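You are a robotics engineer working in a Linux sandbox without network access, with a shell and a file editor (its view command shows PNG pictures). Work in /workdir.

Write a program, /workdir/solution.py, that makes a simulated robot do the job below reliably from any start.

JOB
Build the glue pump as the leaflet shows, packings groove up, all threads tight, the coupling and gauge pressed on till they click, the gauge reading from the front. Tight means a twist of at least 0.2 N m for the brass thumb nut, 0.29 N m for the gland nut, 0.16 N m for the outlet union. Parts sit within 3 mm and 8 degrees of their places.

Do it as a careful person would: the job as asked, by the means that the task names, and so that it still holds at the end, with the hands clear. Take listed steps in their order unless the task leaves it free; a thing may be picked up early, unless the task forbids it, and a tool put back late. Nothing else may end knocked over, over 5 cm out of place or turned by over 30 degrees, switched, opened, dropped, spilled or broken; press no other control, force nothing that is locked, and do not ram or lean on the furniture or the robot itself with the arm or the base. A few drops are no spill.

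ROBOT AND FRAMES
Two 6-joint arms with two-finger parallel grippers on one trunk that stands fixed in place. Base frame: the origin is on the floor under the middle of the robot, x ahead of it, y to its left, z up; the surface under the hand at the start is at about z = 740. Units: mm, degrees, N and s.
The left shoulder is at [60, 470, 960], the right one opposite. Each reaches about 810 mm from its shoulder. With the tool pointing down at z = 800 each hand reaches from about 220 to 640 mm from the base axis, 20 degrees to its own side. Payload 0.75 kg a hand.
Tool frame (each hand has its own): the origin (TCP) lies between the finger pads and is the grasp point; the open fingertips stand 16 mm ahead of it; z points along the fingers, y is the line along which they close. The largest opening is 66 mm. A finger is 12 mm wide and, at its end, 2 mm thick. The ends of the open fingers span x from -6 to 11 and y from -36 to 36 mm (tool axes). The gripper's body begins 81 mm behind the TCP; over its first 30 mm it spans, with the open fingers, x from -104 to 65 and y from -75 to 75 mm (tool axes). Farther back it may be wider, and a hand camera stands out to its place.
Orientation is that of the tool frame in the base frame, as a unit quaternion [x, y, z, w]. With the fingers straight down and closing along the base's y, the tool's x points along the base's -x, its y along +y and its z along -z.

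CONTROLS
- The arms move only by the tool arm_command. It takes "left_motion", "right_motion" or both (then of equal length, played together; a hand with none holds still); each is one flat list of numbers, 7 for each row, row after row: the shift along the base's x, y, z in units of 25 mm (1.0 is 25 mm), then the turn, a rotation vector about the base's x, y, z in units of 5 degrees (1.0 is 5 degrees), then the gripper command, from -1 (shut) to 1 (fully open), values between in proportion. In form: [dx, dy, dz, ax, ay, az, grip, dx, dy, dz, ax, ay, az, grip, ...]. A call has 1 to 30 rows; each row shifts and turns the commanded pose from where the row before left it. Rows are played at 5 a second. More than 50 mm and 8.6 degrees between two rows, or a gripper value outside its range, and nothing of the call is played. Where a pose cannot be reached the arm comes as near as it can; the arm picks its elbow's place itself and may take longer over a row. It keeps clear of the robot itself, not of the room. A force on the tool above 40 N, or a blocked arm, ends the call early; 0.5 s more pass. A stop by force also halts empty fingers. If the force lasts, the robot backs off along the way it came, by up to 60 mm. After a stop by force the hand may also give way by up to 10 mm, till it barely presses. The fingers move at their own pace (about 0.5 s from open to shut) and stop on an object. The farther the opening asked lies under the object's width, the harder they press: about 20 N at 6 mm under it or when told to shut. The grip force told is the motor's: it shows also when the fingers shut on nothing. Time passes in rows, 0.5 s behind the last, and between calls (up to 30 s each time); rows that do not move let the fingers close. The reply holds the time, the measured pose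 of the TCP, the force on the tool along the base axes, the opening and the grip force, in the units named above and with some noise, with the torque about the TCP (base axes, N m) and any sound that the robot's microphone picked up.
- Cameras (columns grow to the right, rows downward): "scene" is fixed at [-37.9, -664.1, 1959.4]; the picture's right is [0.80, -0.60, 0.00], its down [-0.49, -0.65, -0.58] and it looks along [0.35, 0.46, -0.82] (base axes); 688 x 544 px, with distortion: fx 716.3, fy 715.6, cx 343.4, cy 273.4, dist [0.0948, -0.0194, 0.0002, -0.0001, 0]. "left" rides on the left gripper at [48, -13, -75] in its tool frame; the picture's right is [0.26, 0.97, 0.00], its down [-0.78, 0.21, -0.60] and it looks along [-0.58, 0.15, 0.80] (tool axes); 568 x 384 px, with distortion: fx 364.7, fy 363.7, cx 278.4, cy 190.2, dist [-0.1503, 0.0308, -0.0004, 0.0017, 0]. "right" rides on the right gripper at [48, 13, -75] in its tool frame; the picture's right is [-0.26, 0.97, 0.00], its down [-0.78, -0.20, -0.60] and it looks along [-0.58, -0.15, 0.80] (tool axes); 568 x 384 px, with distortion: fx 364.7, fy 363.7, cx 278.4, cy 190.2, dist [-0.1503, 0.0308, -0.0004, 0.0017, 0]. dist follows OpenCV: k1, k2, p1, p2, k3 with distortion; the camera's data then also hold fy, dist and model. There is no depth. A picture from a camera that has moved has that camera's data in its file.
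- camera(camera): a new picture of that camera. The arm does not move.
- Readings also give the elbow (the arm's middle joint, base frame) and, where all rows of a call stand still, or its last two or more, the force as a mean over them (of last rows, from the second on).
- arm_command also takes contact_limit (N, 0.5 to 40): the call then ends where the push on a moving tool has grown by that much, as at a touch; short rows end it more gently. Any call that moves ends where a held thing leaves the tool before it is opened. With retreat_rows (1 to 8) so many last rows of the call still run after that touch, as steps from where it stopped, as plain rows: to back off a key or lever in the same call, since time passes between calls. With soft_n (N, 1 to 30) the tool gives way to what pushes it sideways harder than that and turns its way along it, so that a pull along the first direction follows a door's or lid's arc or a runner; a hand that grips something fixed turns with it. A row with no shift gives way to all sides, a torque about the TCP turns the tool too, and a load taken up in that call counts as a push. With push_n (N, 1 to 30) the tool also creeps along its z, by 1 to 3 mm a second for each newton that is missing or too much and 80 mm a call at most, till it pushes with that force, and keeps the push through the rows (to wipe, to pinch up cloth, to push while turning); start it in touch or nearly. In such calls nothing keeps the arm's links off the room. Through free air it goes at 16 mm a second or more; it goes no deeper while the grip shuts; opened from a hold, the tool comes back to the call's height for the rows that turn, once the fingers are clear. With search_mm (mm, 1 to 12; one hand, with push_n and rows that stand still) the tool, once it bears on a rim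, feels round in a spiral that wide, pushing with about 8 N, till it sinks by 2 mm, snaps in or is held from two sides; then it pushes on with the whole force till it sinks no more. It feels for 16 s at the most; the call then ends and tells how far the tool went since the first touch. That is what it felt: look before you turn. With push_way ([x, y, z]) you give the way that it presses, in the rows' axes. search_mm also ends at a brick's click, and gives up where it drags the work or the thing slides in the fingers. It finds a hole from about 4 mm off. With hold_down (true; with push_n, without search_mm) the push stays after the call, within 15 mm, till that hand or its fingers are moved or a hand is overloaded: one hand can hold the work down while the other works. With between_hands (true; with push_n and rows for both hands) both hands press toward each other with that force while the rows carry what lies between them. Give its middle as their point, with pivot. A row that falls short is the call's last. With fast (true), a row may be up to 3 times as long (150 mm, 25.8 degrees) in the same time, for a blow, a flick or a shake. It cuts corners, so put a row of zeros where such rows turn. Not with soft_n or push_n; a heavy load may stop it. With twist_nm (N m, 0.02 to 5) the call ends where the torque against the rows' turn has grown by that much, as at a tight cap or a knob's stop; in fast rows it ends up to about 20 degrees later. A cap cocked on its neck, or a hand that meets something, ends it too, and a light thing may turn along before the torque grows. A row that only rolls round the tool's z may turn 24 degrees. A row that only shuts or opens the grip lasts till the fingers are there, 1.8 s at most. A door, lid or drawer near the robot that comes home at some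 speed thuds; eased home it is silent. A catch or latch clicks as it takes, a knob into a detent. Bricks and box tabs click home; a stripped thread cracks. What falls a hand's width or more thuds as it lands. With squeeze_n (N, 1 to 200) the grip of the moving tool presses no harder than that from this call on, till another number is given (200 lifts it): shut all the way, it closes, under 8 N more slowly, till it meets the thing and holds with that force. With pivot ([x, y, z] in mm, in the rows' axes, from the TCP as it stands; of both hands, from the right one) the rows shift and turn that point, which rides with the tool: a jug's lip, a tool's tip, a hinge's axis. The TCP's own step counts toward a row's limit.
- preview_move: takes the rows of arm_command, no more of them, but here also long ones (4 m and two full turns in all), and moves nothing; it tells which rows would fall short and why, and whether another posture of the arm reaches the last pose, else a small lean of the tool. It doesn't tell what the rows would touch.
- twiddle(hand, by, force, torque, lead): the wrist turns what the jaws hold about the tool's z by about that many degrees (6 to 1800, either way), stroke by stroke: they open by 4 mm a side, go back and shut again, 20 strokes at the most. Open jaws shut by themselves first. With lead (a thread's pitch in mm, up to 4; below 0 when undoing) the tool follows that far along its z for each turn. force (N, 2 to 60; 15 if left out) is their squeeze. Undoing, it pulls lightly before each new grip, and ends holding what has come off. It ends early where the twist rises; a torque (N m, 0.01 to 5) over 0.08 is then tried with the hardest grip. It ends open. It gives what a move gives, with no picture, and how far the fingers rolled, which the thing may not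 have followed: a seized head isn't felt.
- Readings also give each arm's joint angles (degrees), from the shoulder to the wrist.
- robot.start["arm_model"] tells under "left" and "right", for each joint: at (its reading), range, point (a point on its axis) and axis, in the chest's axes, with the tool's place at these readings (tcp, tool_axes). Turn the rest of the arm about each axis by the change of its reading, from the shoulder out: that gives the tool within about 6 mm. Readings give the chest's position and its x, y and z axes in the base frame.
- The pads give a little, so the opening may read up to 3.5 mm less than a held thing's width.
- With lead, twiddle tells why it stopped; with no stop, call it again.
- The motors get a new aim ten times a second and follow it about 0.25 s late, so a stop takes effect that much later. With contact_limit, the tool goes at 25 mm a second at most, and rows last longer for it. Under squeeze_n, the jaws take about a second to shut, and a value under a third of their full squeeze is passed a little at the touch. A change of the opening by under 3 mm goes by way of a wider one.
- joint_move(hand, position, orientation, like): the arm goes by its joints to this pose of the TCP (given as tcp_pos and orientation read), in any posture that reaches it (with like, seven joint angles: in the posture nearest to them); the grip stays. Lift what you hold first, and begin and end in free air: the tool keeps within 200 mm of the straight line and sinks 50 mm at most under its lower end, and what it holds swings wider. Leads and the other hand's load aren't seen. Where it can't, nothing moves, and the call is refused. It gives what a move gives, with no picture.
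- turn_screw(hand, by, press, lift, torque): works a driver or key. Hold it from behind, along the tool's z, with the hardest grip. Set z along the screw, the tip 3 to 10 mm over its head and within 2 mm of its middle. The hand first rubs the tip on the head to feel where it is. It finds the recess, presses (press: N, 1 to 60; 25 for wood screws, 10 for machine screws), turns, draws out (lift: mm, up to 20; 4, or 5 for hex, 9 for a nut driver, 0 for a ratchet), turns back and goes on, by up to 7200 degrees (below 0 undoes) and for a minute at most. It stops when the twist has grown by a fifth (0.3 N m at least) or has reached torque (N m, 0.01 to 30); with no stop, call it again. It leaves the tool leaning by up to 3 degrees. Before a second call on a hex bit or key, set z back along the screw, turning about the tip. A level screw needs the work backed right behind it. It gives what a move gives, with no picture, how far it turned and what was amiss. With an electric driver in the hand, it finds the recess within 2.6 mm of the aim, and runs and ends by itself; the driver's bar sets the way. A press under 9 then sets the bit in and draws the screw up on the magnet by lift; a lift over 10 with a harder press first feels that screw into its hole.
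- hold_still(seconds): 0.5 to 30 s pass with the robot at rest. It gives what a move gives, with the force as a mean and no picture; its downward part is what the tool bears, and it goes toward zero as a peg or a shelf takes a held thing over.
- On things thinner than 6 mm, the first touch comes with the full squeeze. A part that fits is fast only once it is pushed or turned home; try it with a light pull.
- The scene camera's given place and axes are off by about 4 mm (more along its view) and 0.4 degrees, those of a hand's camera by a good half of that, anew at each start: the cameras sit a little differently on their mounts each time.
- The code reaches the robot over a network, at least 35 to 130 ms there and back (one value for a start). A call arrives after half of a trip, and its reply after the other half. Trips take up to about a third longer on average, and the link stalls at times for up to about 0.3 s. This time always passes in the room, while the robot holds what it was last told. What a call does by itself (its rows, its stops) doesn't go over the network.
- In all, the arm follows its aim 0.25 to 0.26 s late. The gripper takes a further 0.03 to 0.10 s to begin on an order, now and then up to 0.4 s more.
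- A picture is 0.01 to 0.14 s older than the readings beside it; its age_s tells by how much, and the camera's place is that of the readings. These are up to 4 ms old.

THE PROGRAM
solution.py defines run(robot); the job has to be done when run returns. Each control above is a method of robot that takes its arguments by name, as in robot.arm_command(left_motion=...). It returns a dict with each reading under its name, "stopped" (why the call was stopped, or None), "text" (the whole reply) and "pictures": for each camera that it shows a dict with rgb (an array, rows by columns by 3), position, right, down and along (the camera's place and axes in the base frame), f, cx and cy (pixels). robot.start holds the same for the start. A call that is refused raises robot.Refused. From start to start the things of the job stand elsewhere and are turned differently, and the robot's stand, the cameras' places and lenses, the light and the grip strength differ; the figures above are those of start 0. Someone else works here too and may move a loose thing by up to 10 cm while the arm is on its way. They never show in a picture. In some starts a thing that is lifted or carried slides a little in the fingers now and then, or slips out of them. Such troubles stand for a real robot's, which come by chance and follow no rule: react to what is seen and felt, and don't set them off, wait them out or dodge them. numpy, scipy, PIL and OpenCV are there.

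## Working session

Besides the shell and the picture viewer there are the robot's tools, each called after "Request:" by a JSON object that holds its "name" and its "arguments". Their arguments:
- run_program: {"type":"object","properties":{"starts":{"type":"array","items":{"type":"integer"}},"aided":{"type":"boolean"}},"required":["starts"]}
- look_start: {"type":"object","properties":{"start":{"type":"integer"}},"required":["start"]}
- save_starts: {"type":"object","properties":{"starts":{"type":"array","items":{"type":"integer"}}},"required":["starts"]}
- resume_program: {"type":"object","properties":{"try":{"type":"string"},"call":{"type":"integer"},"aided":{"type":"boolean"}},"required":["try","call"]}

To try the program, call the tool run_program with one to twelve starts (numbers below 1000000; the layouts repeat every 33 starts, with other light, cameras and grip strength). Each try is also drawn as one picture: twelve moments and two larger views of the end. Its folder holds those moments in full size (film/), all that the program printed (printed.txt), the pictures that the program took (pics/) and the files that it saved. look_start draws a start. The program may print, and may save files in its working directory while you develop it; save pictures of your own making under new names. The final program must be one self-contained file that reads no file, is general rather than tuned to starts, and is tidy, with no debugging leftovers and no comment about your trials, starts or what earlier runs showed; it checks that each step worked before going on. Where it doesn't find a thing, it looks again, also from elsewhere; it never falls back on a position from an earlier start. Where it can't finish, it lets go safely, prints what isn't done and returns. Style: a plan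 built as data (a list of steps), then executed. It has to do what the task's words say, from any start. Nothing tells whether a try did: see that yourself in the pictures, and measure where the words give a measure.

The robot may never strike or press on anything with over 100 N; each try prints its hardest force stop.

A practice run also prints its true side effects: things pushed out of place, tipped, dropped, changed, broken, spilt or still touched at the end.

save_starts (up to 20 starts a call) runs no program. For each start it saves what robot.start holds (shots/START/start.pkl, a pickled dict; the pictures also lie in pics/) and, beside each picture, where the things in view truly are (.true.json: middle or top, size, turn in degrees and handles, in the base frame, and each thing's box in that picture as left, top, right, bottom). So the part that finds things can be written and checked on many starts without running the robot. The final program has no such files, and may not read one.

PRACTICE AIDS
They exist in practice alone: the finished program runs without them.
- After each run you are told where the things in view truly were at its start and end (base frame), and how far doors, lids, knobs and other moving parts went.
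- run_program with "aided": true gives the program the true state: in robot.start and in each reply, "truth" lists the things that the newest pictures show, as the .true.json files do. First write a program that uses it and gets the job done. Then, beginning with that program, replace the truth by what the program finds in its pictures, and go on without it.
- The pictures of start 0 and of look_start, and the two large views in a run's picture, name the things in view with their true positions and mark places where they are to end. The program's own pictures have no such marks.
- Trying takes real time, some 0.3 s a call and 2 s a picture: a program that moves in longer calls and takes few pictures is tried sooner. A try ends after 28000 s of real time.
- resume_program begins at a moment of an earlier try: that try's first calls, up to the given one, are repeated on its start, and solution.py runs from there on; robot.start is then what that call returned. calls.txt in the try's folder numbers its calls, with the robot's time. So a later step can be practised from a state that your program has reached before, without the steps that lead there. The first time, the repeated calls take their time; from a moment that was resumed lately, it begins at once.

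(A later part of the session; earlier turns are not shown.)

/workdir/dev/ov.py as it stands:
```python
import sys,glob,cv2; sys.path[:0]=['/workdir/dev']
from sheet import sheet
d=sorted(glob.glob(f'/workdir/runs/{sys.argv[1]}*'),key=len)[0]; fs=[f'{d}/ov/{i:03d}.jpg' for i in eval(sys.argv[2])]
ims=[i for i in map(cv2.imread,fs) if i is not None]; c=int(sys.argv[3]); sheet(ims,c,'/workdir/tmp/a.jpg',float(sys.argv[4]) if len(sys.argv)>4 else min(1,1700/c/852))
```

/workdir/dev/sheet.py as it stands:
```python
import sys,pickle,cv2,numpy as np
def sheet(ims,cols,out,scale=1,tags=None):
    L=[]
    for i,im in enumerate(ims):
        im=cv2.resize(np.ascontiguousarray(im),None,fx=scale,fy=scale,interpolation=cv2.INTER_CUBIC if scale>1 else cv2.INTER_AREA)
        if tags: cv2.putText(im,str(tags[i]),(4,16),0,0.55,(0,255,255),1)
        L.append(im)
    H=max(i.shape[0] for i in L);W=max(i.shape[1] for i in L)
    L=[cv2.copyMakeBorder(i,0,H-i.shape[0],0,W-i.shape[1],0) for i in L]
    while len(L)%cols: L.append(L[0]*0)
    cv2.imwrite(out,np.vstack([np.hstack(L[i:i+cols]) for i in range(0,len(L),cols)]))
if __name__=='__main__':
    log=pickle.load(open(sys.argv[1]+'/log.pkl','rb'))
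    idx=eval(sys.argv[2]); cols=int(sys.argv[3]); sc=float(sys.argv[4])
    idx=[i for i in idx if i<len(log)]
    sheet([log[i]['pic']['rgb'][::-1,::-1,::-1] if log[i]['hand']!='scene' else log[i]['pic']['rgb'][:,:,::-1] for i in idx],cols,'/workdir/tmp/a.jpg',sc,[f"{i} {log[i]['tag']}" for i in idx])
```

Request:
{"name": "run_program", "arguments": {"starts": [38,47,41,36,45,52,54,63,59,117,91,115], "aided": true}}

```text
start 38: the program ran to its end; ended at 909 s after 449 calls; force stops 4, the hardest at 43 N; side effects: none; picture: runs/043_start38/film.png
truly, at the start (base frame, mm): pump foot middle [564.0, 12.0, 800.0], turned -87.0 degrees; ceramic valve seat middle [534.0, 442.0, 748.0], turned -101.0 degrees; large steel ball middle [667.0, 87.0, 749.0], turned 57.0 degrees; brass ball cage middle [646.0, 415.0, 757.0], turned -163.0 degrees; pump cylinder middle [476.0, 552.0, 778.0], turned 73.0 degrees; orange gasket middle [439.0, 130.0, 744.0], turned 111.0 degrees; pump piston middle [446.0, 342.0, 790.0], turned 94.0 degrees; top casting middle [631.0, 234.0, 761.0], turned -3.0 degrees; support ring middle [422.0, 43.0, 744.0], turned 162.0 degrees; blue packing middle [537.0, -171.0, 744.0], turned -120.0 degrees; white packing middle [604.0, -263.0, 744.0], turned -8.0 degrees; blue packing middle [554.0, -278.0, 744.0], turned -63.0 degrees; small steel ball middle [403.0, -67.0, 747.0], turned -18.0 degrees; brass thumb nut middle [675.0, -128.0, 747.0], turned -173.0 degrees; brass thumb nut middle [411.0, -110.0, 747.0], turned 88.0 degrees; brass thumb nut middle [598.0, -410.0, 747.0], turned -157.0 degrees
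truly, at the end (base frame, mm): pump foot middle [560.0, 10.0, 800.0], turned -89.0 degrees; ceramic valve seat middle [547.0, 10.0, 768.0], turned -170.0 degrees; large steel ball middle [667.0, 87.0, 749.0], turned 57.0 degrees; brass ball cage middle [646.0, 415.0, 757.0], turned -163.0 degrees; pump cylinder middle [476.0, 552.0, 778.0], turned 73.0 degrees; orange gasket middle [439.0, 130.0, 744.0], turned 111.0 degrees; pump piston middle [446.0, 342.0, 790.0], turned 94.0 degrees; top casting middle [631.0, 234.0, 761.0], turned -3.0 degrees; support ring middle [422.0, 43.0, 744.0], turned 162.0 degrees; blue packing middle [537.0, -171.0, 744.0], turned -120.0 degrees; white packing middle [604.0, -263.0, 744.0], turned -8.0 degrees; blue packing middle [554.0, -278.0, 744.0], turned -63.0 degrees; brass thumb nut middle [675.0, -128.0, 747.0], turned -173.0 degrees; brass thumb nut middle [411.0, -110.0, 747.0], turned 88.0 degrees; brass thumb nut middle [598.0, -410.0, 747.0], turned -157.0 degrees; gland nut middle [424.0, -246.0, 751.0], turned 134.0 degrees
valve seat: the left arm was stopped: stopped in row 3 (left hand): the force on the tool passed its limit at 40 N (the readings are from after the stop); the commanded pose is now the measured one
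valve seat: the left arm was stopped: stopped in row 3 (left hand): the force on the tool passed its limit at 40 N (the readings are from after the stop); the commanded pose is now the measured one
valve seat: the left arm was stopped: stopped in row 6 (left hand): the force on the tool passed its limit at 40 N (the readings are from after the stop); the commanded pose is now the measured one
valve seat: it sits too high
valve seat: the right fingers are shut on nothing
valve seat: the fingers did not close on the valve seat
valve seat: the fingers did not close on the valve seat
valve seat: the fingers did not close on the valve seat
valve seat: the right arm was stopped: stopped in row 14 (right hand): the force on the tool passed its limit at 43 N (the readings are from after the stop); the commanded pose is now the measured one
IMPASSE valve seat Impasse('9 attempts at the valve seat failed')
end

start 47: the program ran to its end; ended at 3583 s after 2203 calls; force stops 1, the hardest at 40 N; side effects: none; picture: runs/043_start47/film.png
truly, at the start (base frame, mm): pump foot middle [552.0, 1.0, 800.0], turned -85.0 degrees; ceramic valve seat middle [400.0, 349.0, 748.0], turned 73.0 degrees; large steel ball middle [305.0, 405.0, 749.0], turned 28.0 degrees; brass ball cage middle [420.0, 442.0, 757.0], turned -90.0 degrees; pump cylinder middle [445.0, 193.0, 778.0], turned -87.0 degrees; orange gasket middle [563.0, 386.0, 744.0], turned -30.0 degrees; pump piston middle [510.0, 191.0, 790.0], turned -91.0 degrees; top casting middle [721.0, 322.0, 761.0], turned -13.0 degrees; support ring middle [414.0, -381.0, 744.0], turned -180.0 degrees; blue packing middle [381.0, -237.0, 744.0], turned -104.0 degrees; white packing middle [505.0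, -317.0, 744.0], turned 13.0 degrees; blue packing middle [309.0, -272.0, 744.0], turned -108.0 degrees; small steel ball middle [375.0, 51.0, 747.0], turned -54.0 degrees; brass thumb nut middle [324.0, 95.0, 747.0], turned -179.0 degrees; brass thumb nut middle [407.0, 6.0, 747.0], turned -153.0 degrees; brass thumb nut middle [490.0, -211.0, 747.0], turned 98.0 degrees
truly, at the end (base frame, mm): pump foot middle [552.0, 2.0, 800.0], turned -85.0 degrees; pump cylinder middle [539.0, 1.0, 798.0], turned 169.0 degrees; orange gasket middle [538.0, 1.0, 826.0], turned -7.0 degrees; top casting middle [530.0, 13.0, 851.0], turned 35.0 degrees; brass thumb nut middle [506.0, 49.0, 854.0], turned -87.0 degrees; brass thumb nut middle [597.0, 6.0, 854.0], turned 158.0 degrees; brass thumb nut middle [514.0, -51.0, 854.0], turned 63.0 degrees; gland nut middle [539.0, 1.0, 874.0], turned -77.0 degrees; red rod coupling middle [538.0, 1.0, 904.0], turned 180.0 degrees; outlet union middle [557.0, -95.0, 783.0], turned 10.0 degrees; pressure gauge middle [540.0, 99.0, 781.0], turned -85.0 degrees; ball holder middle [367.0, 255.0, 746.0], turned -90.0 degrees
valve seat: the right arm was stopped: stopped in row 2 (right hand): the force on the tool passed its limit at 40 N (the readings are from after the stop); the commanded pose is now the measured one
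end

start 41: the program ran to its end; ended at 2470 s after 1392 calls; force stops 6, the hardest at 40 N; side effects: none; picture: runs/043_start41/film.png
truly, at the start (base frame, mm): pump foot middle [463.0, 177.0, 800.0], turned 154.0 degrees; ceramic valve seat middle [594.0, 568.0, 748.0], turned 86.0 degrees; large steel ball middle [430.0, 433.0, 749.0], turned 178.0 degrees; brass ball cage middle [548.0, 625.0, 757.0], turned 52.0 degrees; pump cylinder middle [438.0, 378.0, 778.0], turned -95.0 degrees; orange gasket middle [354.0, 558.0, 744.0], turned -175.0 degrees; pump piston middle [455.0, 510.0, 790.0], turned -50.0 degrees; top casting middle [590.0, 438.0, 761.0], turned -26.0 degrees; support ring middle [613.0, -64.0, 744.0], turned 7.0 degrees; blue packing middle [528.0, 23.0, 744.0], turned -66.0 degrees; white packing middle [385.0, -222.0, 744.0], turned 105.0 degrees; blue packing middle [471.0, -196.0, 744.0], turned -99.0 degrees; small steel ball middle [283.0, 192.0, 747.0], turned 58.0 degrees; brass thumb nut middle [352.0, -123.0, 747.0], turned 169.0 degrees; brass thumb nut middle [287.0, 44.0, 747.0], turned 170.0 degrees; brass thumb nut middle [412.0, 30.0, 747.0], turned -122.0 degrees
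truly, at the end (base frame, mm): pump foot middle [462.0, 178.0, 800.0], turned 155.0 degrees; pump cylinder middle [468.0, 189.0, 798.0], turned -115.0 degrees; orange gasket middle [467.0, 188.0, 826.0], turned 133.0 degrees; top casting middle [483.0, 191.0, 851.0], turned -85.0 degrees; brass thumb nut middle [435.0, 238.0, 854.0], turned -94.0 degrees; brass thumb nut middle [526.0, 195.0, 854.0], turned -177.0 degrees; brass thumb nut middle [443.0, 137.0, 854.0], turned -126.0 degrees; gland nut middle [468.0, 189.0, 874.0], turned -180.0 degrees; red rod coupling middle [468.0, 189.0, 903.0], turned -176.0 degrees; outlet union middle [376.0, 222.0, 783.0], turned -135.0 degrees; pressure gauge middle [551.0, 139.0, 781.0], turned 156.0 degrees; ball holder middle [367.0, 355.0, 746.0], turned -90.0 degrees
valve seat: the left fingers are shut on nothing
thumb nut: the left arm was stopped: stopped in row 10 (left hand): the held thing left the tool; the commanded pose is now the measured one
gauge: the left fingers are shut on nothing
gauge: the left fingers are shut on nothing
gauge: the left arm was stopped: stopped in row 4 (left hand): the force on the tool passed its limit at 40 N (the readings are from after the stop); the commanded pose is now the measured one
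gauge: the left arm was stopped: stopped in row 2 (left hand): the force on the tool passed its limit at 40 N (the readings are from after the stop); the commanded pose is now the measured one
gauge: the left arm was stopped: stopped in row 3 (left hand): the force on the tool passed its limit at 40 N (the readings are from after the stop); the commanded pose is now the measured one
gauge: the left arm was stopped: stopped in row 6 (left hand): the force on the tool passed its limit at 40 N (the readings are from after the stop); the commanded pose is now the measured one
gauge: the left arm was stopped: stopped in row 3 (left hand): the force on the tool passed its limit at 40 N (the readings are from after the stop); the commanded pose is now the measured one
gauge: the left arm was stopped: stopped in row 5 (left hand): the force on the tool passed its limit at 40 N (the readings are from after the stop); the commanded pose is now the measured one
end

start 36: the program ran to its end; ended at 2572 s after 1381 calls; force stops 0; side effects: none; picture: runs/043_start36/film.png
truly, at the start (base frame, mm): pump foot middle [444.0, 59.0, 800.0], turned -73.0 degrees; ceramic valve seat middle [278.0, 416.0, 748.0], turned -147.0 degrees; large steel ball middle [392.0, 298.0, 749.0], turned 85.0 degrees; brass ball cage middle [385.0, 542.0, 757.0], turned 109.0 degrees; pump cylinder middle [253.0, 64.0, 778.0], turned 81.0 degrees; orange gasket middle [277.0, 156.0, 744.0], turned 37.0 degrees; pump piston middle [341.0, 446.0, 790.0], turned 174.0 degrees; top casting middle [500.0, 300.0, 761.0], turned -50.0 degrees; support ring middle [308.0, -29.0, 744.0], turned 67.0 degrees; blue packing middle [325.0, -185.0, 744.0], turned 15.0 degrees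; white packing middle [377.0, -260.0, 744.0], turned -89.0 degrees; blue packing middle [332.0, -241.0, 744.0], turned -101.0 degrees; small steel ball middle [463.0, 422.0, 747.0], turned -94.0 degrees; brass thumb nut middle [538.0, -106.0, 747.0], turned 95.0 degrees; brass thumb nut middle [409.0, -370.0, 747.0], turned 103.0 degrees; brass thumb nut middle [288.0, -384.0, 747.0], turned 165.0 degrees
truly, at the end (base frame, mm): pump foot middle [443.0, 58.0, 800.0], turned -74.0 degrees; pump cylinder middle [431.0, 54.0, 798.0], turned 100.0 degrees; orange gasket middle [487.0, 26.0, 764.0], turned 154.0 degrees; top casting middle [445.0, 58.0, 851.0], turned -74.0 degrees; brass thumb nut middle [486.0, 71.0, 854.0], turned 71.0 degrees; brass thumb nut middle [388.0, 95.0, 854.0], turned -7.0 degrees; brass thumb nut middle [416.0, -1.0, 854.0], turned -71.0 degrees; gland nut middle [431.0, 54.0, 874.0], turned 90.0 degrees; red rod coupling middle [431.0, 54.0, 904.0], turned -110.0 degrees; outlet union middle [466.0, -36.0, 783.0], turned 30.0 degrees; pressure gauge middle [413.0, 151.0, 781.0], turned -73.0 degrees; ball holder middle [317.0, 305.0, 746.0], turned -90.0 degrees
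white packing: it sits too high
white packing: the fingers did not close on the white packing
end

start 45: the program ran to its end; ended at 2376 s after 1287 calls; force stops 1, the hardest at 40 N; side effects: none; picture: runs/043_start45/film.png
truly, at the start (base frame, mm): pump foot middle [419.0, 135.0, 800.0], turned -91.0 degrees; ceramic valve seat middle [258.0, 453.0, 748.0], turned -29.0 degrees; large steel ball middle [551.0, 134.0, 749.0], turned -131.0 degrees; brass ball cage middle [330.0, 398.0, 757.0], turned -37.0 degrees; pump cylinder middle [281.0, 188.0, 778.0], turned 135.0 degrees; orange gasket middle [348.0, 538.0, 744.0], turned -69.0 degrees; pump piston middle [567.0, 482.0, 790.0], turned -53.0 degrees; top casting middle [473.0, 339.0, 761.0], turned 171.0 degrees; support ring middle [280.0, -303.0, 744.0], turned -152.0 degrees; blue packing middle [314.0, -145.0, 744.0], turned -96.0 degrees; white packing middle [385.0, -158.0, 744.0], turned 88.0 degrees; blue packing middle [319.0, -89.0, 744.0], turned -107.0 degrees; small steel ball middle [257.0, 319.0, 747.0], turned -80.0 degrees; brass thumb nut middle [412.0, -37.0, 747.0], turned -15.0 degrees; brass thumb nut middle [443.0, -107.0, 747.0], turned 150.0 degrees; brass thumb nut middle [303.0, 29.0, 747.0], turned 174.0 degrees
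truly, at the end (base frame, mm): pump foot middle [418.0, 135.0, 800.0], turned -92.0 degrees; pump cylinder middle [405.0, 136.0, 798.0], turned 61.0 degrees; orange gasket middle [404.0, 136.0, 826.0], turned -121.0 degrees; top casting middle [397.0, 123.0, 851.0], turned 147.0 degrees; brass thumb nut middle [463.0, 133.0, 854.0], turned -16.0 degrees; brass thumb nut middle [374.0, 87.0, 854.0], turned 171.0 degrees; brass thumb nut middle [378.0, 187.0, 854.0], turned -156.0 degrees; gland nut middle [405.0, 136.0, 874.0], turned 126.0 degrees; red rod coupling middle [405.0, 135.0, 904.0], turned -143.0 degrees; outlet union middle [411.0, 38.0, 783.0], turned -179.0 degrees; pressure gauge middle [419.0, 232.0, 781.0], turned -91.0 degrees; ball holder middle [317.0, 305.0, 746.0], turned -90.0 degrees
large ball: the left fingers are shut on nothing
cylinder: the left arm was stopped: stopped in row 5 (left hand): the held thing left the tool; the commanded pose is now the measured one
thumb nut: the right fingers are shut on nothing
outlet union: the left arm was stopped: stopped in row 3 (left hand): the force on the tool passed its limit at 40 N (the readings are from after the stop); the commanded pose is now the measured one
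gauge: the right arm was stopped: stopped in row 2 (right hand): the held thing left the tool; the commanded pose is now the measured one
end

start 52: the program ran to its end; ended at 2073 s after 1195 calls; force stops 0; side effects: none; picture: runs/043_start52/film.png
truly, at the start (base frame, mm): pump foot middle [397.0, 100.0, 800.0], turned -91.0 degrees; large steel ball middle [413.0, 657.0, 749.0], turned -103.0 degrees; brass ball cage middle [277.0, 220.0, 757.0], turned 3.0 degrees; pump cylinder middle [348.0, 336.0, 778.0], turned -75.0 degrees; orange gasket middle [452.0, 314.0, 744.0], turned 13.0 degrees; pump piston middle [291.0, 506.0, 790.0], turned 47.0 degrees; top casting middle [507.0, 471.0, 761.0], turned 124.0 degrees; support ring middle [539.0, -250.0, 744.0], turned -77.0 degrees; blue packing middle [403.0, -132.0, 744.0], turned -72.0 degrees; white packing middle [277.0, -245.0, 744.0], turned -116.0 degrees; blue packing middle [341.0, -83.0, 744.0], turned -111.0 degrees; small steel ball middle [490.0, 175.0, 747.0], turned 104.0 degrees; brass thumb nut middle [247.0, -18.0, 747.0], turned -84.0 degrees; brass thumb nut middle [241.0, -141.0, 747.0], turned 16.0 degrees; brass thumb nut middle [297.0, -32.0, 747.0], turned 164.0 degrees; gland nut middle [472.0, -102.0, 751.0], turned -66.0 degrees
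truly, at the end (base frame, mm): pump foot middle [396.0, 100.0, 800.0], turned -92.0 degrees; top casting middle [376.0, 114.0, 851.0], turned 28.0 degrees; brass thumb nut middle [356.0, 152.0, 854.0], turned 8.0 degrees; brass thumb nut middle [441.0, 99.0, 854.0], turned 167.0 degrees; gland nut middle [383.0, 101.0, 874.0], turned 7.0 degrees; red rod coupling middle [383.0, 100.0, 903.0], turned -119.0 degrees; pressure gauge middle [396.0, 197.0, 781.0], turned -92.0 degrees; ball holder middle [267.0, 355.0, 746.0], turned -90.0 degrees
end

start 54: the program ran to its end; ended at 2319 s after 1248 calls; force stops 0; side effects: none; picture: runs/043_start54/film.png
truly, at the start (base frame, mm): pump foot middle [440.0, 120.0, 800.0], turned -178.0 degrees; ceramic valve seat middle [354.0, 480.0, 748.0], turned -49.0 degrees; large steel ball middle [236.0, 481.0, 749.0], turned 119.0 degrees; brass ball cage middle [314.0, 372.0, 757.0], turned 87.0 degrees; pump cylinder middle [467.0, 254.0, 778.0], turned -92.0 degrees; orange gasket middle [400.0, 358.0, 744.0], turned -37.0 degrees; pump piston middle [259.0, 129.0, 790.0], turned -105.0 degrees; top casting middle [663.0, 372.0, 761.0], turned -37.0 degrees; support ring middle [285.0, -85.0, 744.0], turned -46.0 degrees; blue packing middle [465.0, -66.0, 744.0], turned -60.0 degrees; white packing middle [493.0, -212.0, 744.0], turned -86.0 degrees; blue packing middle [381.0, -254.0, 744.0], turned -58.0 degrees; small steel ball middle [237.0, 282.0, 747.0], turned -61.0 degrees; brass thumb nut middle [280.0, -253.0, 747.0], turned -73.0 degrees; brass thumb nut middle [547.0, -158.0, 747.0], turned 104.0 degrees; brass thumb nut middle [458.0, 6.0, 747.0], turned 123.0 degrees
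truly, at the end (base frame, mm): pump foot middle [439.0, 121.0, 800.0], turned -178.0 degrees; pump cylinder middle [438.0, 134.0, 798.0], turned -103.0 degrees; orange gasket middle [438.0, 134.0, 826.0], turned -59.0 degrees; top casting middle [451.0, 142.0, 851.0], turned -58.0 degrees; brass thumb nut middle [387.0, 161.0, 854.0], turned -60.0 degrees; brass thumb nut middle [488.0, 164.0, 854.0], turned -25.0 degrees; brass thumb nut middle [440.0, 76.0, 854.0], turned -105.0 degrees; gland nut middle [438.0, 134.0, 874.0], turned -132.0 degrees; red rod coupling middle [438.0, 134.0, 904.0], turned 58.0 degrees; outlet union middle [342.0, 120.0, 783.0], turned 31.0 degrees; pressure gauge middle [536.0, 127.0, 781.0], turned -179.0 degrees; ball holder middle [317.0, 255.0, 746.0], turned -90.0 degrees
thumb nut: the right fingers are shut on nothing
end

start 63: the program ran to its end; ended at 2629 s after 1440 calls; force stops 0; side effects: none; picture: runs/043_start63/film.png
truly, at the start (base frame, mm): pump foot middle [448.0, 75.0, 800.0], turned 18.0 degrees; ceramic valve seat middle [414.0, 399.0, 748.0], turned -19.0 degrees; large steel ball middle [315.0, 429.0, 749.0], turned 155.0 degrees; brass ball cage middle [578.0, 567.0, 757.0], turned -49.0 degrees; pump cylinder middle [448.0, 225.0, 778.0], turned 113.0 degrees; orange gasket middle [474.0, 545.0, 744.0], turned 70.0 degrees; pump piston middle [587.0, 225.0, 790.0], turned 55.0 degrees; top casting middle [554.0, 411.0, 761.0], turned -51.0 degrees; support ring middle [400.0, -364.0, 744.0], turned 8.0 degrees; blue packing middle [459.0, -138.0, 744.0], turned 99.0 degrees; white packing middle [443.0, -307.0, 744.0], turned -76.0 degrees; blue packing middle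 [323.0, -166.0, 744.0], turned -100.0 degrees; small steel ball middle [568.0, 280.0, 747.0], turned 102.0 degrees; brass thumb nut middle [375.0, -110.0, 747.0], turned -118.0 degrees; brass thumb nut middle [383.0, -179.0, 747.0], turned 130.0 degrees; brass thumb nut middle [513.0, -66.0, 747.0], turned -51.0 degrees
truly, at the end (base frame, mm): pump foot middle [445.0, 79.0, 800.0], turned 21.0 degrees; pump cylinder middle [450.0, 67.0, 798.0], turned 98.0 degrees; orange gasket middle [449.0, 67.0, 826.0], turned -4.0 degrees; top casting middle [464.0, 65.0, 851.0], turned -99.0 degrees; brass thumb nut middle [413.0, 22.0, 854.0], turned -156.0 degrees; brass thumb nut middle [507.0, 58.0, 854.0], turned 159.0 degrees; brass thumb nut middle [429.0, 121.0, 854.0], turned 16.0 degrees; gland nut middle [449.0, 68.0, 874.0], turned 110.0 degrees; red rod coupling middle [450.0, 67.0, 904.0], turned -6.0 degrees; outlet union middle [537.0, 110.0, 783.0], turned 73.0 degrees; pressure gauge middle [355.0, 42.0, 781.0], turned 21.0 degrees; ball holder middle [367.0, 305.0, 746.0], turned -90.0 degrees
end

start 59: the program ran to its end; ended at 2441 s after 1390 calls; force stops 0; side effects: none; picture: runs/043_start59/film.png
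truly, at the start (base frame, mm): pump foot middle [474.0, 110.0, 800.0], turned -74.0 degrees; ceramic valve seat middle [295.0, 131.0, 748.0], turned 2.0 degrees; large steel ball middle [352.0, 405.0, 749.0], turned 161.0 degrees; brass ball cage middle [341.0, 463.0, 757.0], turned -115.0 degrees; pump cylinder middle [421.0, 301.0, 778.0], turned -90.0 degrees; orange gasket middle [435.0, 416.0, 744.0], turned -19.0 degrees; pump piston middle [248.0, 509.0, 790.0], turned 168.0 degrees; top casting middle [610.0, 377.0, 761.0], turned 47.0 degrees; support ring middle [469.0, -262.0, 744.0], turned -57.0 degrees; blue packing middle [417.0, -55.0, 744.0], turned -10.0 degrees; white packing middle [330.0, -287.0, 744.0], turned -32.0 degrees; blue packing middle [372.0, -149.0, 744.0], turned -107.0 degrees; small steel ball middle [353.0, 159.0, 747.0], turned -178.0 degrees; brass thumb nut middle [273.0, -297.0, 747.0], turned -41.0 degrees; brass thumb nut middle [345.0, 103.0, 747.0], turned 177.0 degrees; brass thumb nut middle [265.0, 23.0, 747.0], turned 88.0 degrees
truly, at the end (base frame, mm): pump foot middle [474.0, 110.0, 800.0], turned -74.0 degrees; pump cylinder middle [462.0, 106.0, 798.0], turned -112.0 degrees; orange gasket middle [461.0, 106.0, 826.0], turned -133.0 degrees; top casting middle [451.0, 117.0, 851.0], turned 46.0 degrees; brass thumb nut middle [447.0, 50.0, 854.0], turned -24.0 degrees; brass thumb nut middle [517.0, 123.0, 854.0], turned 50.0 degrees; brass thumb nut middle [419.0, 147.0, 854.0], turned 91.0 degrees; gland nut middle [462.0, 106.0, 874.0], turned 97.0 degrees; red rod coupling middle [461.0, 106.0, 904.0], turned 130.0 degrees; outlet union middle [498.0, 16.0, 783.0], turned 6.0 degrees; pressure gauge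 middle [444.0, 203.0, 781.0], turned -74.0 degrees; ball holder middle [317.0, 305.0, 746.0], turned -90.0 degrees
end

start 117: the program ran to its end; ended at 2307 s after 1274 calls; force stops 0; side effects: none; picture: runs/043_start117/film.png
truly, at the start (base frame, mm): pump foot middle [422.0, 96.0, 800.0], turned 90.0 degrees; ceramic valve seat middle [530.0, 138.0, 748.0], turned 14.0 degrees; large steel ball middle [341.0, 487.0, 749.0], turned -101.0 degrees; brass ball cage middle [338.0, 396.0, 757.0], turned -175.0 degrees; pump cylinder middle [275.0, 159.0, 778.0], turned -91.0 degrees; orange gasket middle [580.0, 513.0, 744.0], turned -79.0 degrees; pump piston middle [261.0, 458.0, 790.0], turned 180.0 degrees; top casting middle [497.0, 368.0, 761.0], turned 163.0 degrees; support ring middle [499.0, -193.0, 744.0], turned 34.0 degrees; blue packing middle [471.0, -132.0, 744.0], turned 28.0 degrees; white packing middle [413.0, -316.0, 744.0], turned -108.0 degrees; blue packing middle [394.0, -93.0, 744.0], turned -52.0 degrees; small steel ball middle [384.0, 271.0, 747.0], turned 78.0 degrees; brass thumb nut middle [309.0, 85.0, 747.0], turned -88.0 degrees; brass thumb nut middle [451.0, -65.0, 747.0], turned 5.0 degrees; brass thumb nut middle [532.0, -102.0, 747.0], turned 125.0 degrees
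truly, at the end (base frame, mm): pump foot middle [422.0, 96.0, 800.0], turned 90.0 degrees; pump cylinder middle [434.0, 96.0, 798.0], turned -89.0 degrees; orange gasket middle [435.0, 96.0, 826.0], turned -107.0 degrees; top casting middle [420.0, 96.0, 851.0], turned 89.0 degrees; brass thumb nut middle [377.0, 96.0, 854.0], turned -34.0 degrees; brass thumb nut middle [464.0, 46.0, 854.0], turned 38.0 degrees; brass thumb nut middle [464.0, 147.0, 854.0], turned 164.0 degrees; gland nut middle [435.0, 96.0, 874.0], turned -91.0 degrees; red rod coupling middle [435.0, 96.0, 904.0], turned -53.0 degrees; outlet union middle [425.0, 193.0, 783.0], turned 56.0 degrees; pressure gauge middle [425.0, -1.0, 781.0], turned 91.0 degrees; ball holder middle [317.0, 305.0, 746.0], turned -90.0 degrees
thumb nut: the left fingers are shut on nothing
thumb nut: the left arm was stopped: stopped in row 5 (left hand): the held thing left the tool; the commanded pose is now the measured one
end

start 91: the program ran to its end; ended at 2039 s after 1175 calls; force stops 0; side effects: none; picture: runs/043_start91/film.png
truly, at the start (base frame, mm): pump foot middle [454.0, 168.0, 800.0], turned 68.0 degrees; ceramic valve seat middle [523.0, 511.0, 748.0], turned -47.0 degrees; large steel ball middle [280.0, 157.0, 749.0], turned 164.0 degrees; brass ball cage middle [562.0, 575.0, 757.0], turned -156.0 degrees; pump cylinder middle [283.0, 252.0, 778.0], turned 96.0 degrees; orange gasket middle [344.0, 559.0, 744.0], turned -29.0 degrees; pump piston middle [466.0, 710.0, 790.0], turned 131.0 degrees; top casting middle [513.0, 393.0, 761.0], turned 14.0 degrees; support ring middle [323.0, -111.0, 744.0], turned 155.0 degrees; blue packing middle [277.0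, 27.0, 744.0], turned 84.0 degrees; white packing middle [261.0, -40.0, 744.0], turned -69.0 degrees; blue packing middle [389.0, -111.0, 744.0], turned -118.0 degrees; small steel ball middle [404.0, 484.0, 747.0], turned -86.0 degrees; brass thumb nut middle [456.0, -105.0, 747.0], turned -75.0 degrees; brass thumb nut middle [331.0, -55.0, 747.0], turned 12.0 degrees; brass thumb nut middle [352.0, -235.0, 747.0], turned -23.0 degrees
truly, at the end (base frame, mm): pump foot middle [454.0, 168.0, 800.0], turned 68.0 degrees; pump cylinder middle [466.0, 163.0, 798.0], turned 92.0 degrees; orange gasket middle [466.0, 162.0, 826.0], turned -94.0 degrees; top casting middle [478.0, 171.0, 851.0], turned -52.0 degrees; brass thumb nut middle [474.0, 105.0, 854.0], turned -65.0 degrees; brass thumb nut middle [412.0, 184.0, 854.0], turned 25.0 degrees; brass thumb nut middle [511.0, 199.0, 854.0], turned -140.0 degrees; gland nut middle [466.0, 162.0, 874.0], turned -73.0 degrees; red rod coupling middle [466.0, 162.0, 903.0], turned 37.0 degrees; outlet union middle [492.0, 257.0, 783.0], turned -115.0 degrees; pressure gauge middle [421.0, 76.0, 781.0], turned 68.0 degrees; ball holder middle [317.0, 405.0, 746.0], turned -90.0 degrees
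end

start 115: the program ran to its end; ended at 1608 s after 784 calls; force stops 1, the hardest at 40 N; side effects: none; picture: runs/043_start115/film.png
truly, at the start (base frame, mm): pump foot middle [488.0, -41.0, 800.0], turned 88.0 degrees; ceramic valve seat middle [351.0, 490.0, 748.0], turned 32.0 degrees; large steel ball middle [297.0, 246.0, 749.0], turned -77.0 degrees; brass ball cage middle [384.0, 401.0, 757.0], turned -16.0 degrees; pump cylinder middle [553.0, 190.0, 778.0], turned -71.0 degrees; orange gasket middle [323.0, 151.0, 744.0], turned -15.0 degrees; pump piston middle [667.0, 370.0, 790.0], turned 87.0 degrees; top casting middle [556.0, 301.0, 761.0], turned -6.0 degrees; support ring middle [290.0, -139.0, 744.0], turned 52.0 degrees; blue packing middle [382.0, -164.0, 744.0], turned -77.0 degrees; white packing middle [518.0, -340.0, 744.0], turned 76.0 degrees; blue packing middle [445.0, -308.0, 744.0], turned -117.0 degrees; small steel ball middle [392.0, 65.0, 747.0], turned 152.0 degrees; brass thumb nut middle [532.0, -240.0, 747.0], turned 141.0 degrees; brass thumb nut middle [320.0, -82.0, 747.0], turned 136.0 degrees; brass thumb nut middle [455.0, 118.0, 747.0], turned 161.0 degrees
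truly, at the end (base frame, mm): pump foot middle [486.0, -41.0, 800.0], turned 88.0 degrees; pump cylinder middle [499.0, -42.0, 798.0], turned -119.0 degrees; orange gasket middle [499.0, -42.0, 826.0], turned -123.0 degrees; pump piston middle [499.0, -42.0, 852.0], turned 12.0 degrees; top casting middle [565.0, 295.0, 773.0], turned 11.0 degrees; support ring middle [290.0, -139.0, 744.0], turned 52.0 degrees; blue packing middle [382.0, -164.0, 744.0], turned -77.0 degrees; white packing middle [518.0, -340.0, 744.0], turned 76.0 degrees; blue packing middle [445.0, -308.0, 744.0], turned -117.0 degrees; brass thumb nut middle [532.0, -240.0, 747.0], turned 141.0 degrees; brass thumb nut middle [320.0, -82.0, 747.0], turned 136.0 degrees; brass thumb nut middle [455.0, 118.0, 747.0], turned 161.0 degrees; gland nut middle [299.0, 58.0, 751.0], turned 14.0 degrees; red rod coupling middle [365.0, -291.0, 753.0], turned -108.0 degrees; outlet union middle [492.0, 56.0, 783.0], turned -163.0 degrees; pressure gauge middle [487.0, -138.0, 781.0], turned 88.0 degrees
top casting: it did not go right down
top casting: its place is not to be seen
top casting: the top casting was not found
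IMPASSE top casting Impasse('the top casting was not found')
outlet union: the left arm was stopped: stopped in row 2 (left hand): the force on the tool passed its limit at 40 N (the readings are from after the stop); the commanded pose is now the measured one
end
```

```bash
cd /workdir; cat dev/s.sh dev/n.sh; bash dev/s.sh 043_start36 x 4 60 260
```

```text
#!/bin/bash
# s.sh RUN "kind" stepno [lines] [width]
bash /workdir/dev/n.sh $1 0 99999 330 | awk -v k="$2" -v n=$3 'n>1 && $0 ~ "DONE step="(n-1)" "{f=1;next} n==1{f=1} f{print} $0 ~ "DONE step="n" "{exit}' | grep -v "trim tries=[0-2]\|pump \[pump" | sed 's/\[pump[a-z ]* \[[^]]*\] \(s[0-9.]*\)[^]]*\]/P\1/; s/\[[a-z][a-z ]* \[[^]]*\] \(s[0-9.]*\) \(v[0-9.]*\)\]/\1 \2/; s/cost=((\([0-9]*\)[^,]*,/c\1/; s/all=.*truth//; s/least=.*//' | cut -c1-${5:-125} | head -${4:-30}
#!/bin/bash
# notes of a run: n.sh RUN_start from to [width]
d=/workdir/runs/$1; sed 's/np.float64//g; s/np.int64//g; s/  */ /g; s/(the readings are from after the stop)//; s/; the commanded pose is now the measured one//' $d/notes.txt | awk -v a=${2:-0} -v b=${3:-99999} '$1>=a && $1<=b' | cut -c1-${4:-200}
129 plan kind=cylinder arm=left lean=15 cost=8.07 relay=None
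132 pick s0.77 v1.00 moved=[-0.0 0.4 -0.0] yaw=-0.00 tilt=0.00 truth=cylinder(253,64,38 t0 y81) #15
137 descend tries=2 owed=1.29 miss=[0.1 0.4 0.3]
138 grip opening=43.30 force=32.80 miss=[0.1 0.4 0.3]
141 held s0.61 v0.72 moved=[-1.0 -0.1 -0.4] tilt=[ 0.4 0.6 -0.8] #16
144 descend tries=2 owed=2.35 miss=[-1.1 -2.2 0.2]
152 trim tries=7 miss=[-0.6 1.3]
152 hover d=[-0.7 0.1 0.9] F=[-5.7 5.9 0.1] op=43.30
153 sunk d=[ 2.0 -1.0 -1.2] F=[-1.6 1.7 2.8] op=43.30
155 wiggled d=[ -1.3 1.0 -12.8] F=[ 4.8 -5.2 1.0] op=43.30
156 down d=[-0.9 -0.5 1.0] F=[ 0.7 -0.9 5.4] op=43.30
157 push d=[ 0.3 -2.1 0.3] F=[-2.7 1.2 7.1] op=43.30
164 inspect s0.83 v1.00 Ps0.00 d=[-0.5 -0.2 -0.2] tilt=0.50 yaw=-0.00 =cylinder(431,55,58 t0 y101) #19
164 DONE step=4 clock=320.90
```

```bash
cd /workdir; bash dev/s.sh 043_start115 x 6 90 240
```

```text
297 plan kind=piston arm=left lean=29 cost=7.43 relay=[350.0 -10.0 740.0]
301 pick s0.73 v1.00 moved=[-0.9 -0.5 0.0] yaw=0.00 tilt=0.00 truth=piston(667,370,50 t0 y87) #36
305 trim tries=3 miss=[ 0.0 -0.4]
307 descend tries=2 owed=1.82 miss=[-1.0 0.3 -3.2]
308 grip opening=11.00 force=33.50 miss=[-1.0 0.3 -3.2]
312 descend tries=2 owed=-2.00 miss=[-1.3 2.0 -2.6]
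314 plan kind=piston arm=right lean=22 cost=32.30 relay=None
319 pick s0.73 v1.00 moved=[-0.0 1.4 0.0] yaw=0.00 tilt=0.00 truth=piston(350,-9,50 t0 y37) #37
322 descend tries=2 owed=-1.04 miss=[-0.9 -1.1 -1.1]
323 grip opening=11.00 force=33.30 miss=[-0.9 -1.1 -1.1]
326 held s0.79 v0.45 moved=[-0.7 -0.2 -0.1] tilt=[ 0.1 -0.1 -0.2] #38
329 descend tries=2 owed=0.98 miss=[-0.5 -0.9 0.2]
337 trim tries=7 miss=[0.0 1.7]
337 hover d=[-0.3 2.2 1.5] F=[5.2 4.5 3.3] op=11.00
338 sunk d=[1.2 1.5 0.0] F=[-5.5 -5.9 0.5] op=11.00
340 wiggled d=[ -3.0 -3.0 -12.6] F=[-19.6 -18.6 -4.9] op=11.00
341 down d=[-1.8 -2.0 1.7] F=[18.8 18.9 -0.3] op=11.00
342 push d=[-0.3 -0.8 1.3] F=[ 3.6 3.2 10.6] op=11.00
348 inspect s0.89 v1.00 Ps0.00 d=[-0.0 -0.4 0.7] tilt=0.33 yaw=0.00 =piston(501,-43,112 t0 y14) #41
348 DONE step=6 clock=741.60
```

```bash
cd /workdir; bash dev/s.sh 043_start36 x 5 60 260;  bash dev/s.sh 043_start36 x 6 60 260; bash dev/n.sh 043_start36 0 400 100 | grep -n "gasket" | head
```

```text
164 plan kind=gasket arm=left lean=0 cost=5.15 relay=None
166 pick s0.71 v1.00 moved=[ 0.3 -0.6 0.0] yaw=0.00 tilt=0.00 truth=gasket(277,156,4 t0 y37) #20
169 descend tries=2 owed=-0.97 miss=[-0.9 1.2 -1.1]
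170 grip opening=3.70 force=8.10 miss=[-0.9 1.2 -1.1]
173 held s0.66 v0.46 moved=[-0.7 0.4 -0.6] tilt=[-1.0 -0.3 -0.1] #21
176 descend tries=2 owed=0.91 miss=[ 1.3 -1.4 0.5]
176 hover d=[ 3.2 -3.7 0.9] F=[-2.4 2.0 2.7] op=3.70
177 hook out=[ 0.6 -0.8 -0.0] d=[-0.2 1.5 4.4] F=[ 21.0 -23.9 -1.1] op=3.70
178 hook out=[ 0.6 -0.8 -0.0] d=[-0.7 1.0 0.0] F=[ 16.3 -18.9 -0.7] op=3.70
180 wiggled d=[ 0.7 0.4 -5.8] F=[ 3.6 -4.5 9.1] op=4.40
187 inspect s0.70 v0.92 Ps0.00 d=[-0.5 1.5 9.8] tilt=20.91 yaw=71.36 =gasket(430,58,95 t21 y-64) #24
192 trim tries=3 miss=[ 1.1 -0.3]
195 descend tries=3 owed=1.32 miss=[-0.2 0.8 -2.3]
196 tamp arm=left lean=-10.91 out=[ 0.5 -0.9 0.0] top=[ 9.2 -16.6 12.2] stroke=[ 4.1 -7.5 0.0] went=[ 4.3 -6.8 0.2] F=[-11.3, 14.7, 0.9]
201 inspect s0.62 v0.59 Ps0.00 d=[-1.0 0.3 -6.5] tilt=4.19 yaw=0.12 = #26
203 inspect s0.57 v0.52 Ps0.00 d=[-0.7 0.4 -4.5] tilt=4.30 yaw=0.22 = #28
205 refind Ps0.71 moved=[0.1 0.3 0.7] yaw=0.02 #29
207 inspect s0.50 v0.68 Ps0.00 d=[ 0.4 -1.5 2.5] tilt=16.95 yaw=73.02 = #31
210 inspect s0.62 v0.53 Ps0.00 d=[-0.2 1.3 -8.1] tilt=3.67 yaw=-0.01 = #33
210 DONE step=5 clock=406.20
210 plan kind=piston arm=left lean=15 cost=12.62 relay=None
213 pick s0.79 v1.00 moved=[ 0.2 -0.1 -0.0] yaw=-0.00 tilt=0.00 truth=piston(341,446,50 t0 y174) #34
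218 descend tries=2 owed=-0.72 miss=[-0.2 0.3 -0.6]
219 grip opening=11.10 force=33.30 miss=[-0.2 0.3 -0.6]
222 held s0.56 v0.59 moved=[-0.2 1.8 0.1] tilt=[ 0.0 0.0 -0.1] #35
225 descend tries=2 owed=0.99 miss=[-0.9 -0.8 0.5]
227 hover d=[ 0.6 -1.0 4.0] F=[-5.6 7.7 -1.3] op=11.10
228 sunk d=[ 0.9 1.0 -4.2] F=[-8.3 9.3 -1.1] op=11.10
229 down d=[ 1.7 -1.9 3.1] F=[ 9.9 -11.2 11.7] op=11.10
230 push d=[ 2.1 -2.5 3.1] F=[-3.8 4.2 10.1] op=11.10
232 wiggled d=[ 0.1 -0.7 2.3] F=[-7.3 6.6 5.0] op=11.10
238 inspect s0.86 v0.83 Ps0.00 d=[ 0.2 -1.3 1.8] tilt=0.21 yaw=0.00 =piston(432,54,112 t0 y163) #38
238 DONE step=6 clock=465.20
66:164 plan kind=gasket arm=left lean=0 cost=5.15 relay=None
67:166 pick [gasket [279.4 156.1 740.0] s0.71 v1.00] moved=[ 0.3 -0.6 0.0] yaw=0.00 tilt=0.00 truth=gas
71:173 held [gasket [426.4 52.0 860.1] s0.66 v0.46] moved=[-0.7 0.4 -0.6] tilt=[-1.0 -0.3 -0.1] #21
72:173 pump [pump foot [433.3 55.7 739.6] s0.62 v0.68] [gasket [426.4 52.0 860.1] s0.00 v0.00] whole=0.
79:187 pump [pump foot [434.4 55.7 739.6] s0.55 v0.76] [gasket [433.3 55.7 832.1] s0.00 v0.00] whole=0.
80:187 inspect [gasket [433.9 57.2 831.4] s0.70 v0.92] [pump foot [434.4 55.7 739.6] s0.00 v0.00] d=[-0
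84:201 pump [pump foot [434.1 56.0 739.2] s0.56 v0.71] [gasket [434.4 55.7 832.1] s0.00 v0.00] whole=0.
85:201 inspect [gasket [433.2 56.3 814.7] s0.62 v0.59] [pump foot [434.1 56.0 739.2] s0.00 v0.00] d=[-1
86:203 pump [pump foot [434.2 55.9 739.3] s0.55 v0.72] [gasket [434.1 56.0 831.7] s0.00 v0.00] whole=0.
87:203 inspect [gasket [433.5 56.3 816.8] s0.57 v0.52] [pump foot [434.2 55.9 739.3] s0.00 v0.00] d=[-0
```

```bash
cd /workdir; bash dev/s.sh 043_start115 x 7 75 240
```

```text
348 plan kind=top casting arm=left lean=43 cost=164.96 relay=None
351 pick s0.56 v1.00 moved=[-1.1 0.3 0.0] yaw=-245.88 tilt=0.00 truth=casting(556,301,21 t0 y-6) #42
356 descend tries=2 owed=-0.05 miss=[0.4 0.8 0.1]
357 grip opening=35.30 force=32.80 miss=[0.4 0.8 0.1]
361 held s0.51 v0.65 moved=[-3.8 0.4 0.5] tilt=[ 0.5 -1.2 -6.8] #43
363 descend tries=1 owed=-0.53 miss=[-1.2 0.3 -0.5]
365 hover d=[ 0.4 -0.3 4.1] F=[-1.7 2.6 0.4] op=35.30
366 sunk d=[ 1.3 -0.7 -4.2] F=[-4.6 4.1 0.4] op=35.30
368 wiggled d=[ 0.3 1.0 -9.1] F=[0.8 2.5 6.7] op=34.60
370 descend tries=1 owed=-1.43 miss=[-1.9 -0.1 0.3]
378 trim tries=7 miss=[-0.6 0.0]
378 hover d=[-1.4 1.7 -9.4] F=[-4.3 5.0 3.0] op=34.60
379 sunk d=[-0.9 1.4 -9.4] F=[-6.4 7.8 2.5] op=34.60
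380 down d=[ 3.6 -0.8 9.4] F=[-1.6 5.5 10.2] op=34.60
381 push d=[4.7 0.5 8.8] F=[-13.9 16.8 9.9] op=34.60
383 wiggled d=[3.3 2.6 7.7] F=[1.9 4.6 9.6] op=34.60
384 TROUBLE why=it did not go right down
389 held s0.18 v0.64 moved=[-0.4 -0.2 0.5] tilt=[-0.5 -1.2 0.1] #45
389 TROUBLE why=its place is not to be seen
393 descend tries=2 owed=1.24 miss=[ 0.1 2.1 -1.8]
399 refind Ps0.59 moved=[10.2 -5.3 -0.1] yaw=-0.19 #47
399 plan kind=top casting arm=left lean=36 cost=140.72 relay=None
402 pick s0.13 v1.00 moved=[-5.7 5.6 -0.0] yaw=25.75 tilt=0.00 truth=casting(565,295,33 t90 y11) #48
404 search s0.19 v1.00 ev=[-45] #49
407 search s0.17 v1.00 [top casting [463.5 142.2 740.0] s0.13 v1.00] [top casting [495.3 115.9 740.0] s0.16 v0.99] ev=[-48, -50, -41] #50
409 search s0.16 v1.00 [top casting [623.9 241.1 740.0] s0.09 v0.50] ev=[-53, -38] #51
411 search s0.23 v1.00 [top casting [554.8 296.9 740.0] s0.23 v1.00] ev=[-24, -22] #52
413 search s0.19 v1.00 [top casting [590.8 243.8 740.0] s0.09 v1.00] ev=[-44, -81] #53
415 search ev=[] #54
417 search s0.12 v0.42 [top casting [596.2 252.2 740.0] s0.06 v0.69] [top casting [313.8 70.4 740.0] s0.12 v0.98] ev=[-29, -56, -61] #55
419 search s0.14 v0.74 [top casting [469.1 2.8 760.0] s0.20 v0.88] ev=[-34, -23] #56
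422 search s0.12 v0.29 ev=[-14] #57
424 search s0.23 v1.00 [top casting [557.1 296.0 740.0] s0.23 v1.00] ev=[-20, -19] #58
426 search ev=[] #59
428 search ev=[] #60
430 search s0.15 v0.43 ev=[-22] #61
432 search s0.21 v0.58 ev=[-18] #62
434 search s0.12 v0.42 ev=[-30] #63
437 search ev=[] #64
439 search s0.12 v0.74 ev=[-46] #65
442 search s0.11 v0.73 ev=[-44] #66
444 search s0.23 v0.66 [top casting [541.6 80.5 760.0] s0.27 v0.81] ev=[-15, -6] #67
446 search ev=[] #68
448 search ev=[] #69
450 search ev=[] #70
452 search ev=[] #71
454 search ev=[] #72
456 search ev=[] #73
456 TROUBLE why=the top casting was not found
460 refind Ps0.58 moved=[-0.2 0.1 0.0] yaw=-0.04 #74
462 search ev=[] #75
464 search s0.24 v0.78 [top casting [ 541.5 -171.5 760.1] s0.18 v1.00] ev=[-12, -40] #76
466 search ev=[] #77
468 search s0.12 v0.79 [top casting [549.5 46.4 760.0] s0.26 v0.76] ev=[-51, -9] #78
470 search ev=[] #79
472 search ev=[] #80
475 search s0.12 v0.74 ev=[-49] #81
477 search s0.14 v0.60 [top casting [ 385.7 -149.0 740.0] s0.11 v0.93] ev=[-28, -64] #82
479 search s0.22 v0.79 ev=[-20] #83
481 search ev=[] #84
483 search ev=[] #85
485 search ev=[] #86
487 search ev=[] #87
489 search ev=[] #88
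492 search ev=[] #89
496 search s0.22 v0.41 [top casting [493.6 -1.8 760.0] s0.17 v0.89] ev=[-10, -43] #90
498 search s0.10 v0.37 [top casting [588.0 250.4 740.0] s0.06 v0.77] ev=[-28, -64] #91
500 search s0.18 v0.96 ev=[-32] #92
502 search s0.09 v0.36 ev=[-21] #93
504 search s0.23 v1.00 [top casting [557.1 295.7 740.0] s0.24 v1.00] ev=[-19, -17] #94
506 search ev=[] #95
508 search ev=[] #96
510 search s0.16 v0.41 ev=[-19] #97
513 search s0.20 v0.60 ev=[-20] #98
515 search s0.11 v0.44 ev=[-34] #99
```

```bash
cd /workdir; python3 dev/ov.py 043_start36 "[21,24,26,28,31,33]" 2; cp tmp/a.jpg tmp/b.jpg; python3 dev/ov.py 043_start115 "[42,43,44,45,47,48]" 2; bash dev/n.sh 043_start115 357 400 330 | grep pump; sed -n 376,396p runs/043_start115/replies.txt | cut -c1-250
```

```text
361 pump [pump foot [490.1 -37.8 740.1] s0.35 v0.06] [top casting [460.7 -51.6 915.0] s0.00 v0.00] whole=0.34 local=[ 0.0 -0.0 0.0] moved=[-10.3 5.0 0.3] yaw=0.00 #44
389 pump [pump foot [497.9 -38.8 740.1] s0.26 v0.10] [top casting [450.7 -45.6 914.7] s0.00 v0.00] whole=0.25 local=[-0.0 -0.0 -0.0] moved=[ 7.9 -1.0 0.0] yaw=0.10 #46
399 refind [pump foot [500.3 -43.1 740.0] s0.59 v0.73] moved=[10.2 -5.3 -0.1] yaw=-0.19 #47
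376 arm_command {} t=811.9 left joints allow a turn about the tool's z of: [130.0, -220.0]
377 arm_command {} t=813.5 left joints allow a turn about the tool's z of: [130.0, -220.0]
378 arm_command {} t=815.1 left joints allow a turn about the tool's z of: [130.0, -220.0]
379 arm_command {} t=816.1 left joints allow a turn about the tool's z of: [130.0, -220.0]
380 arm_command {} t=818.2 left joints allow a turn about the tool's z of: [120.0, -220.0]
381 arm_command {} t=819.4 left joints allow a turn about the tool's z of: [120.0, -220.0]
382 arm_command {} t=820.7 left joints allow a turn about the tool's z of: [120.0, -220.0]
383 arm_command {} t=826.2 left joints allow a turn about the tool's z of: [120.0, -220.0]
384 arm_command {} t=827.0 left joints allow a turn about the tool's z of: [120.0, -220.0]
385 arm_command {} t=828.8 left joints allow a turn about the tool's z of: [120.0, -220.0]
386 arm_command {} t=831.7 left joints allow a turn about the tool's z of: [130.0, -210.0]
387 joint_move {'hand': 'left', 'position': [490.79081144191514, -28.68465295533531, 989.080948423702], 'like': [43.8, 40.4, 0.0, 56.9, 24.9, 47.3, -40.5], 'orientation': [0.5542150647634247, 0.7435627447802704, -0.2069570140538103, 0.311655099265252
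388 arm_command {} t=834.3 left joints allow a turn about the tool's z of: [130.0, -210.0]
389 camera {'camera': 'left'} t=None 
390 arm_command {} t=838.5 left joints allow a turn about the tool's z of: [130.0, -210.0]
391 arm_command {} t=842.9 left joints allow a turn about the tool's z of: [60.0, -290.0]
392 arm_command {} t=844.9 left joints allow a turn about the tool's z of: [60.0, -290.0]
393 arm_command {} t=846.6 left joints allow a turn about the tool's z of: [60.0, -290.0]
394 arm_command {} t=847.6 left joints allow a turn about the tool's z of: [60.0, -290.0]
395 arm_command {} t=849.0 left joints allow a turn about the tool's z of: [60.0, -280.0]
396 arm_command {} t=850.1 left joints allow a turn about the tool's z of: [60.0, -280.0]
```

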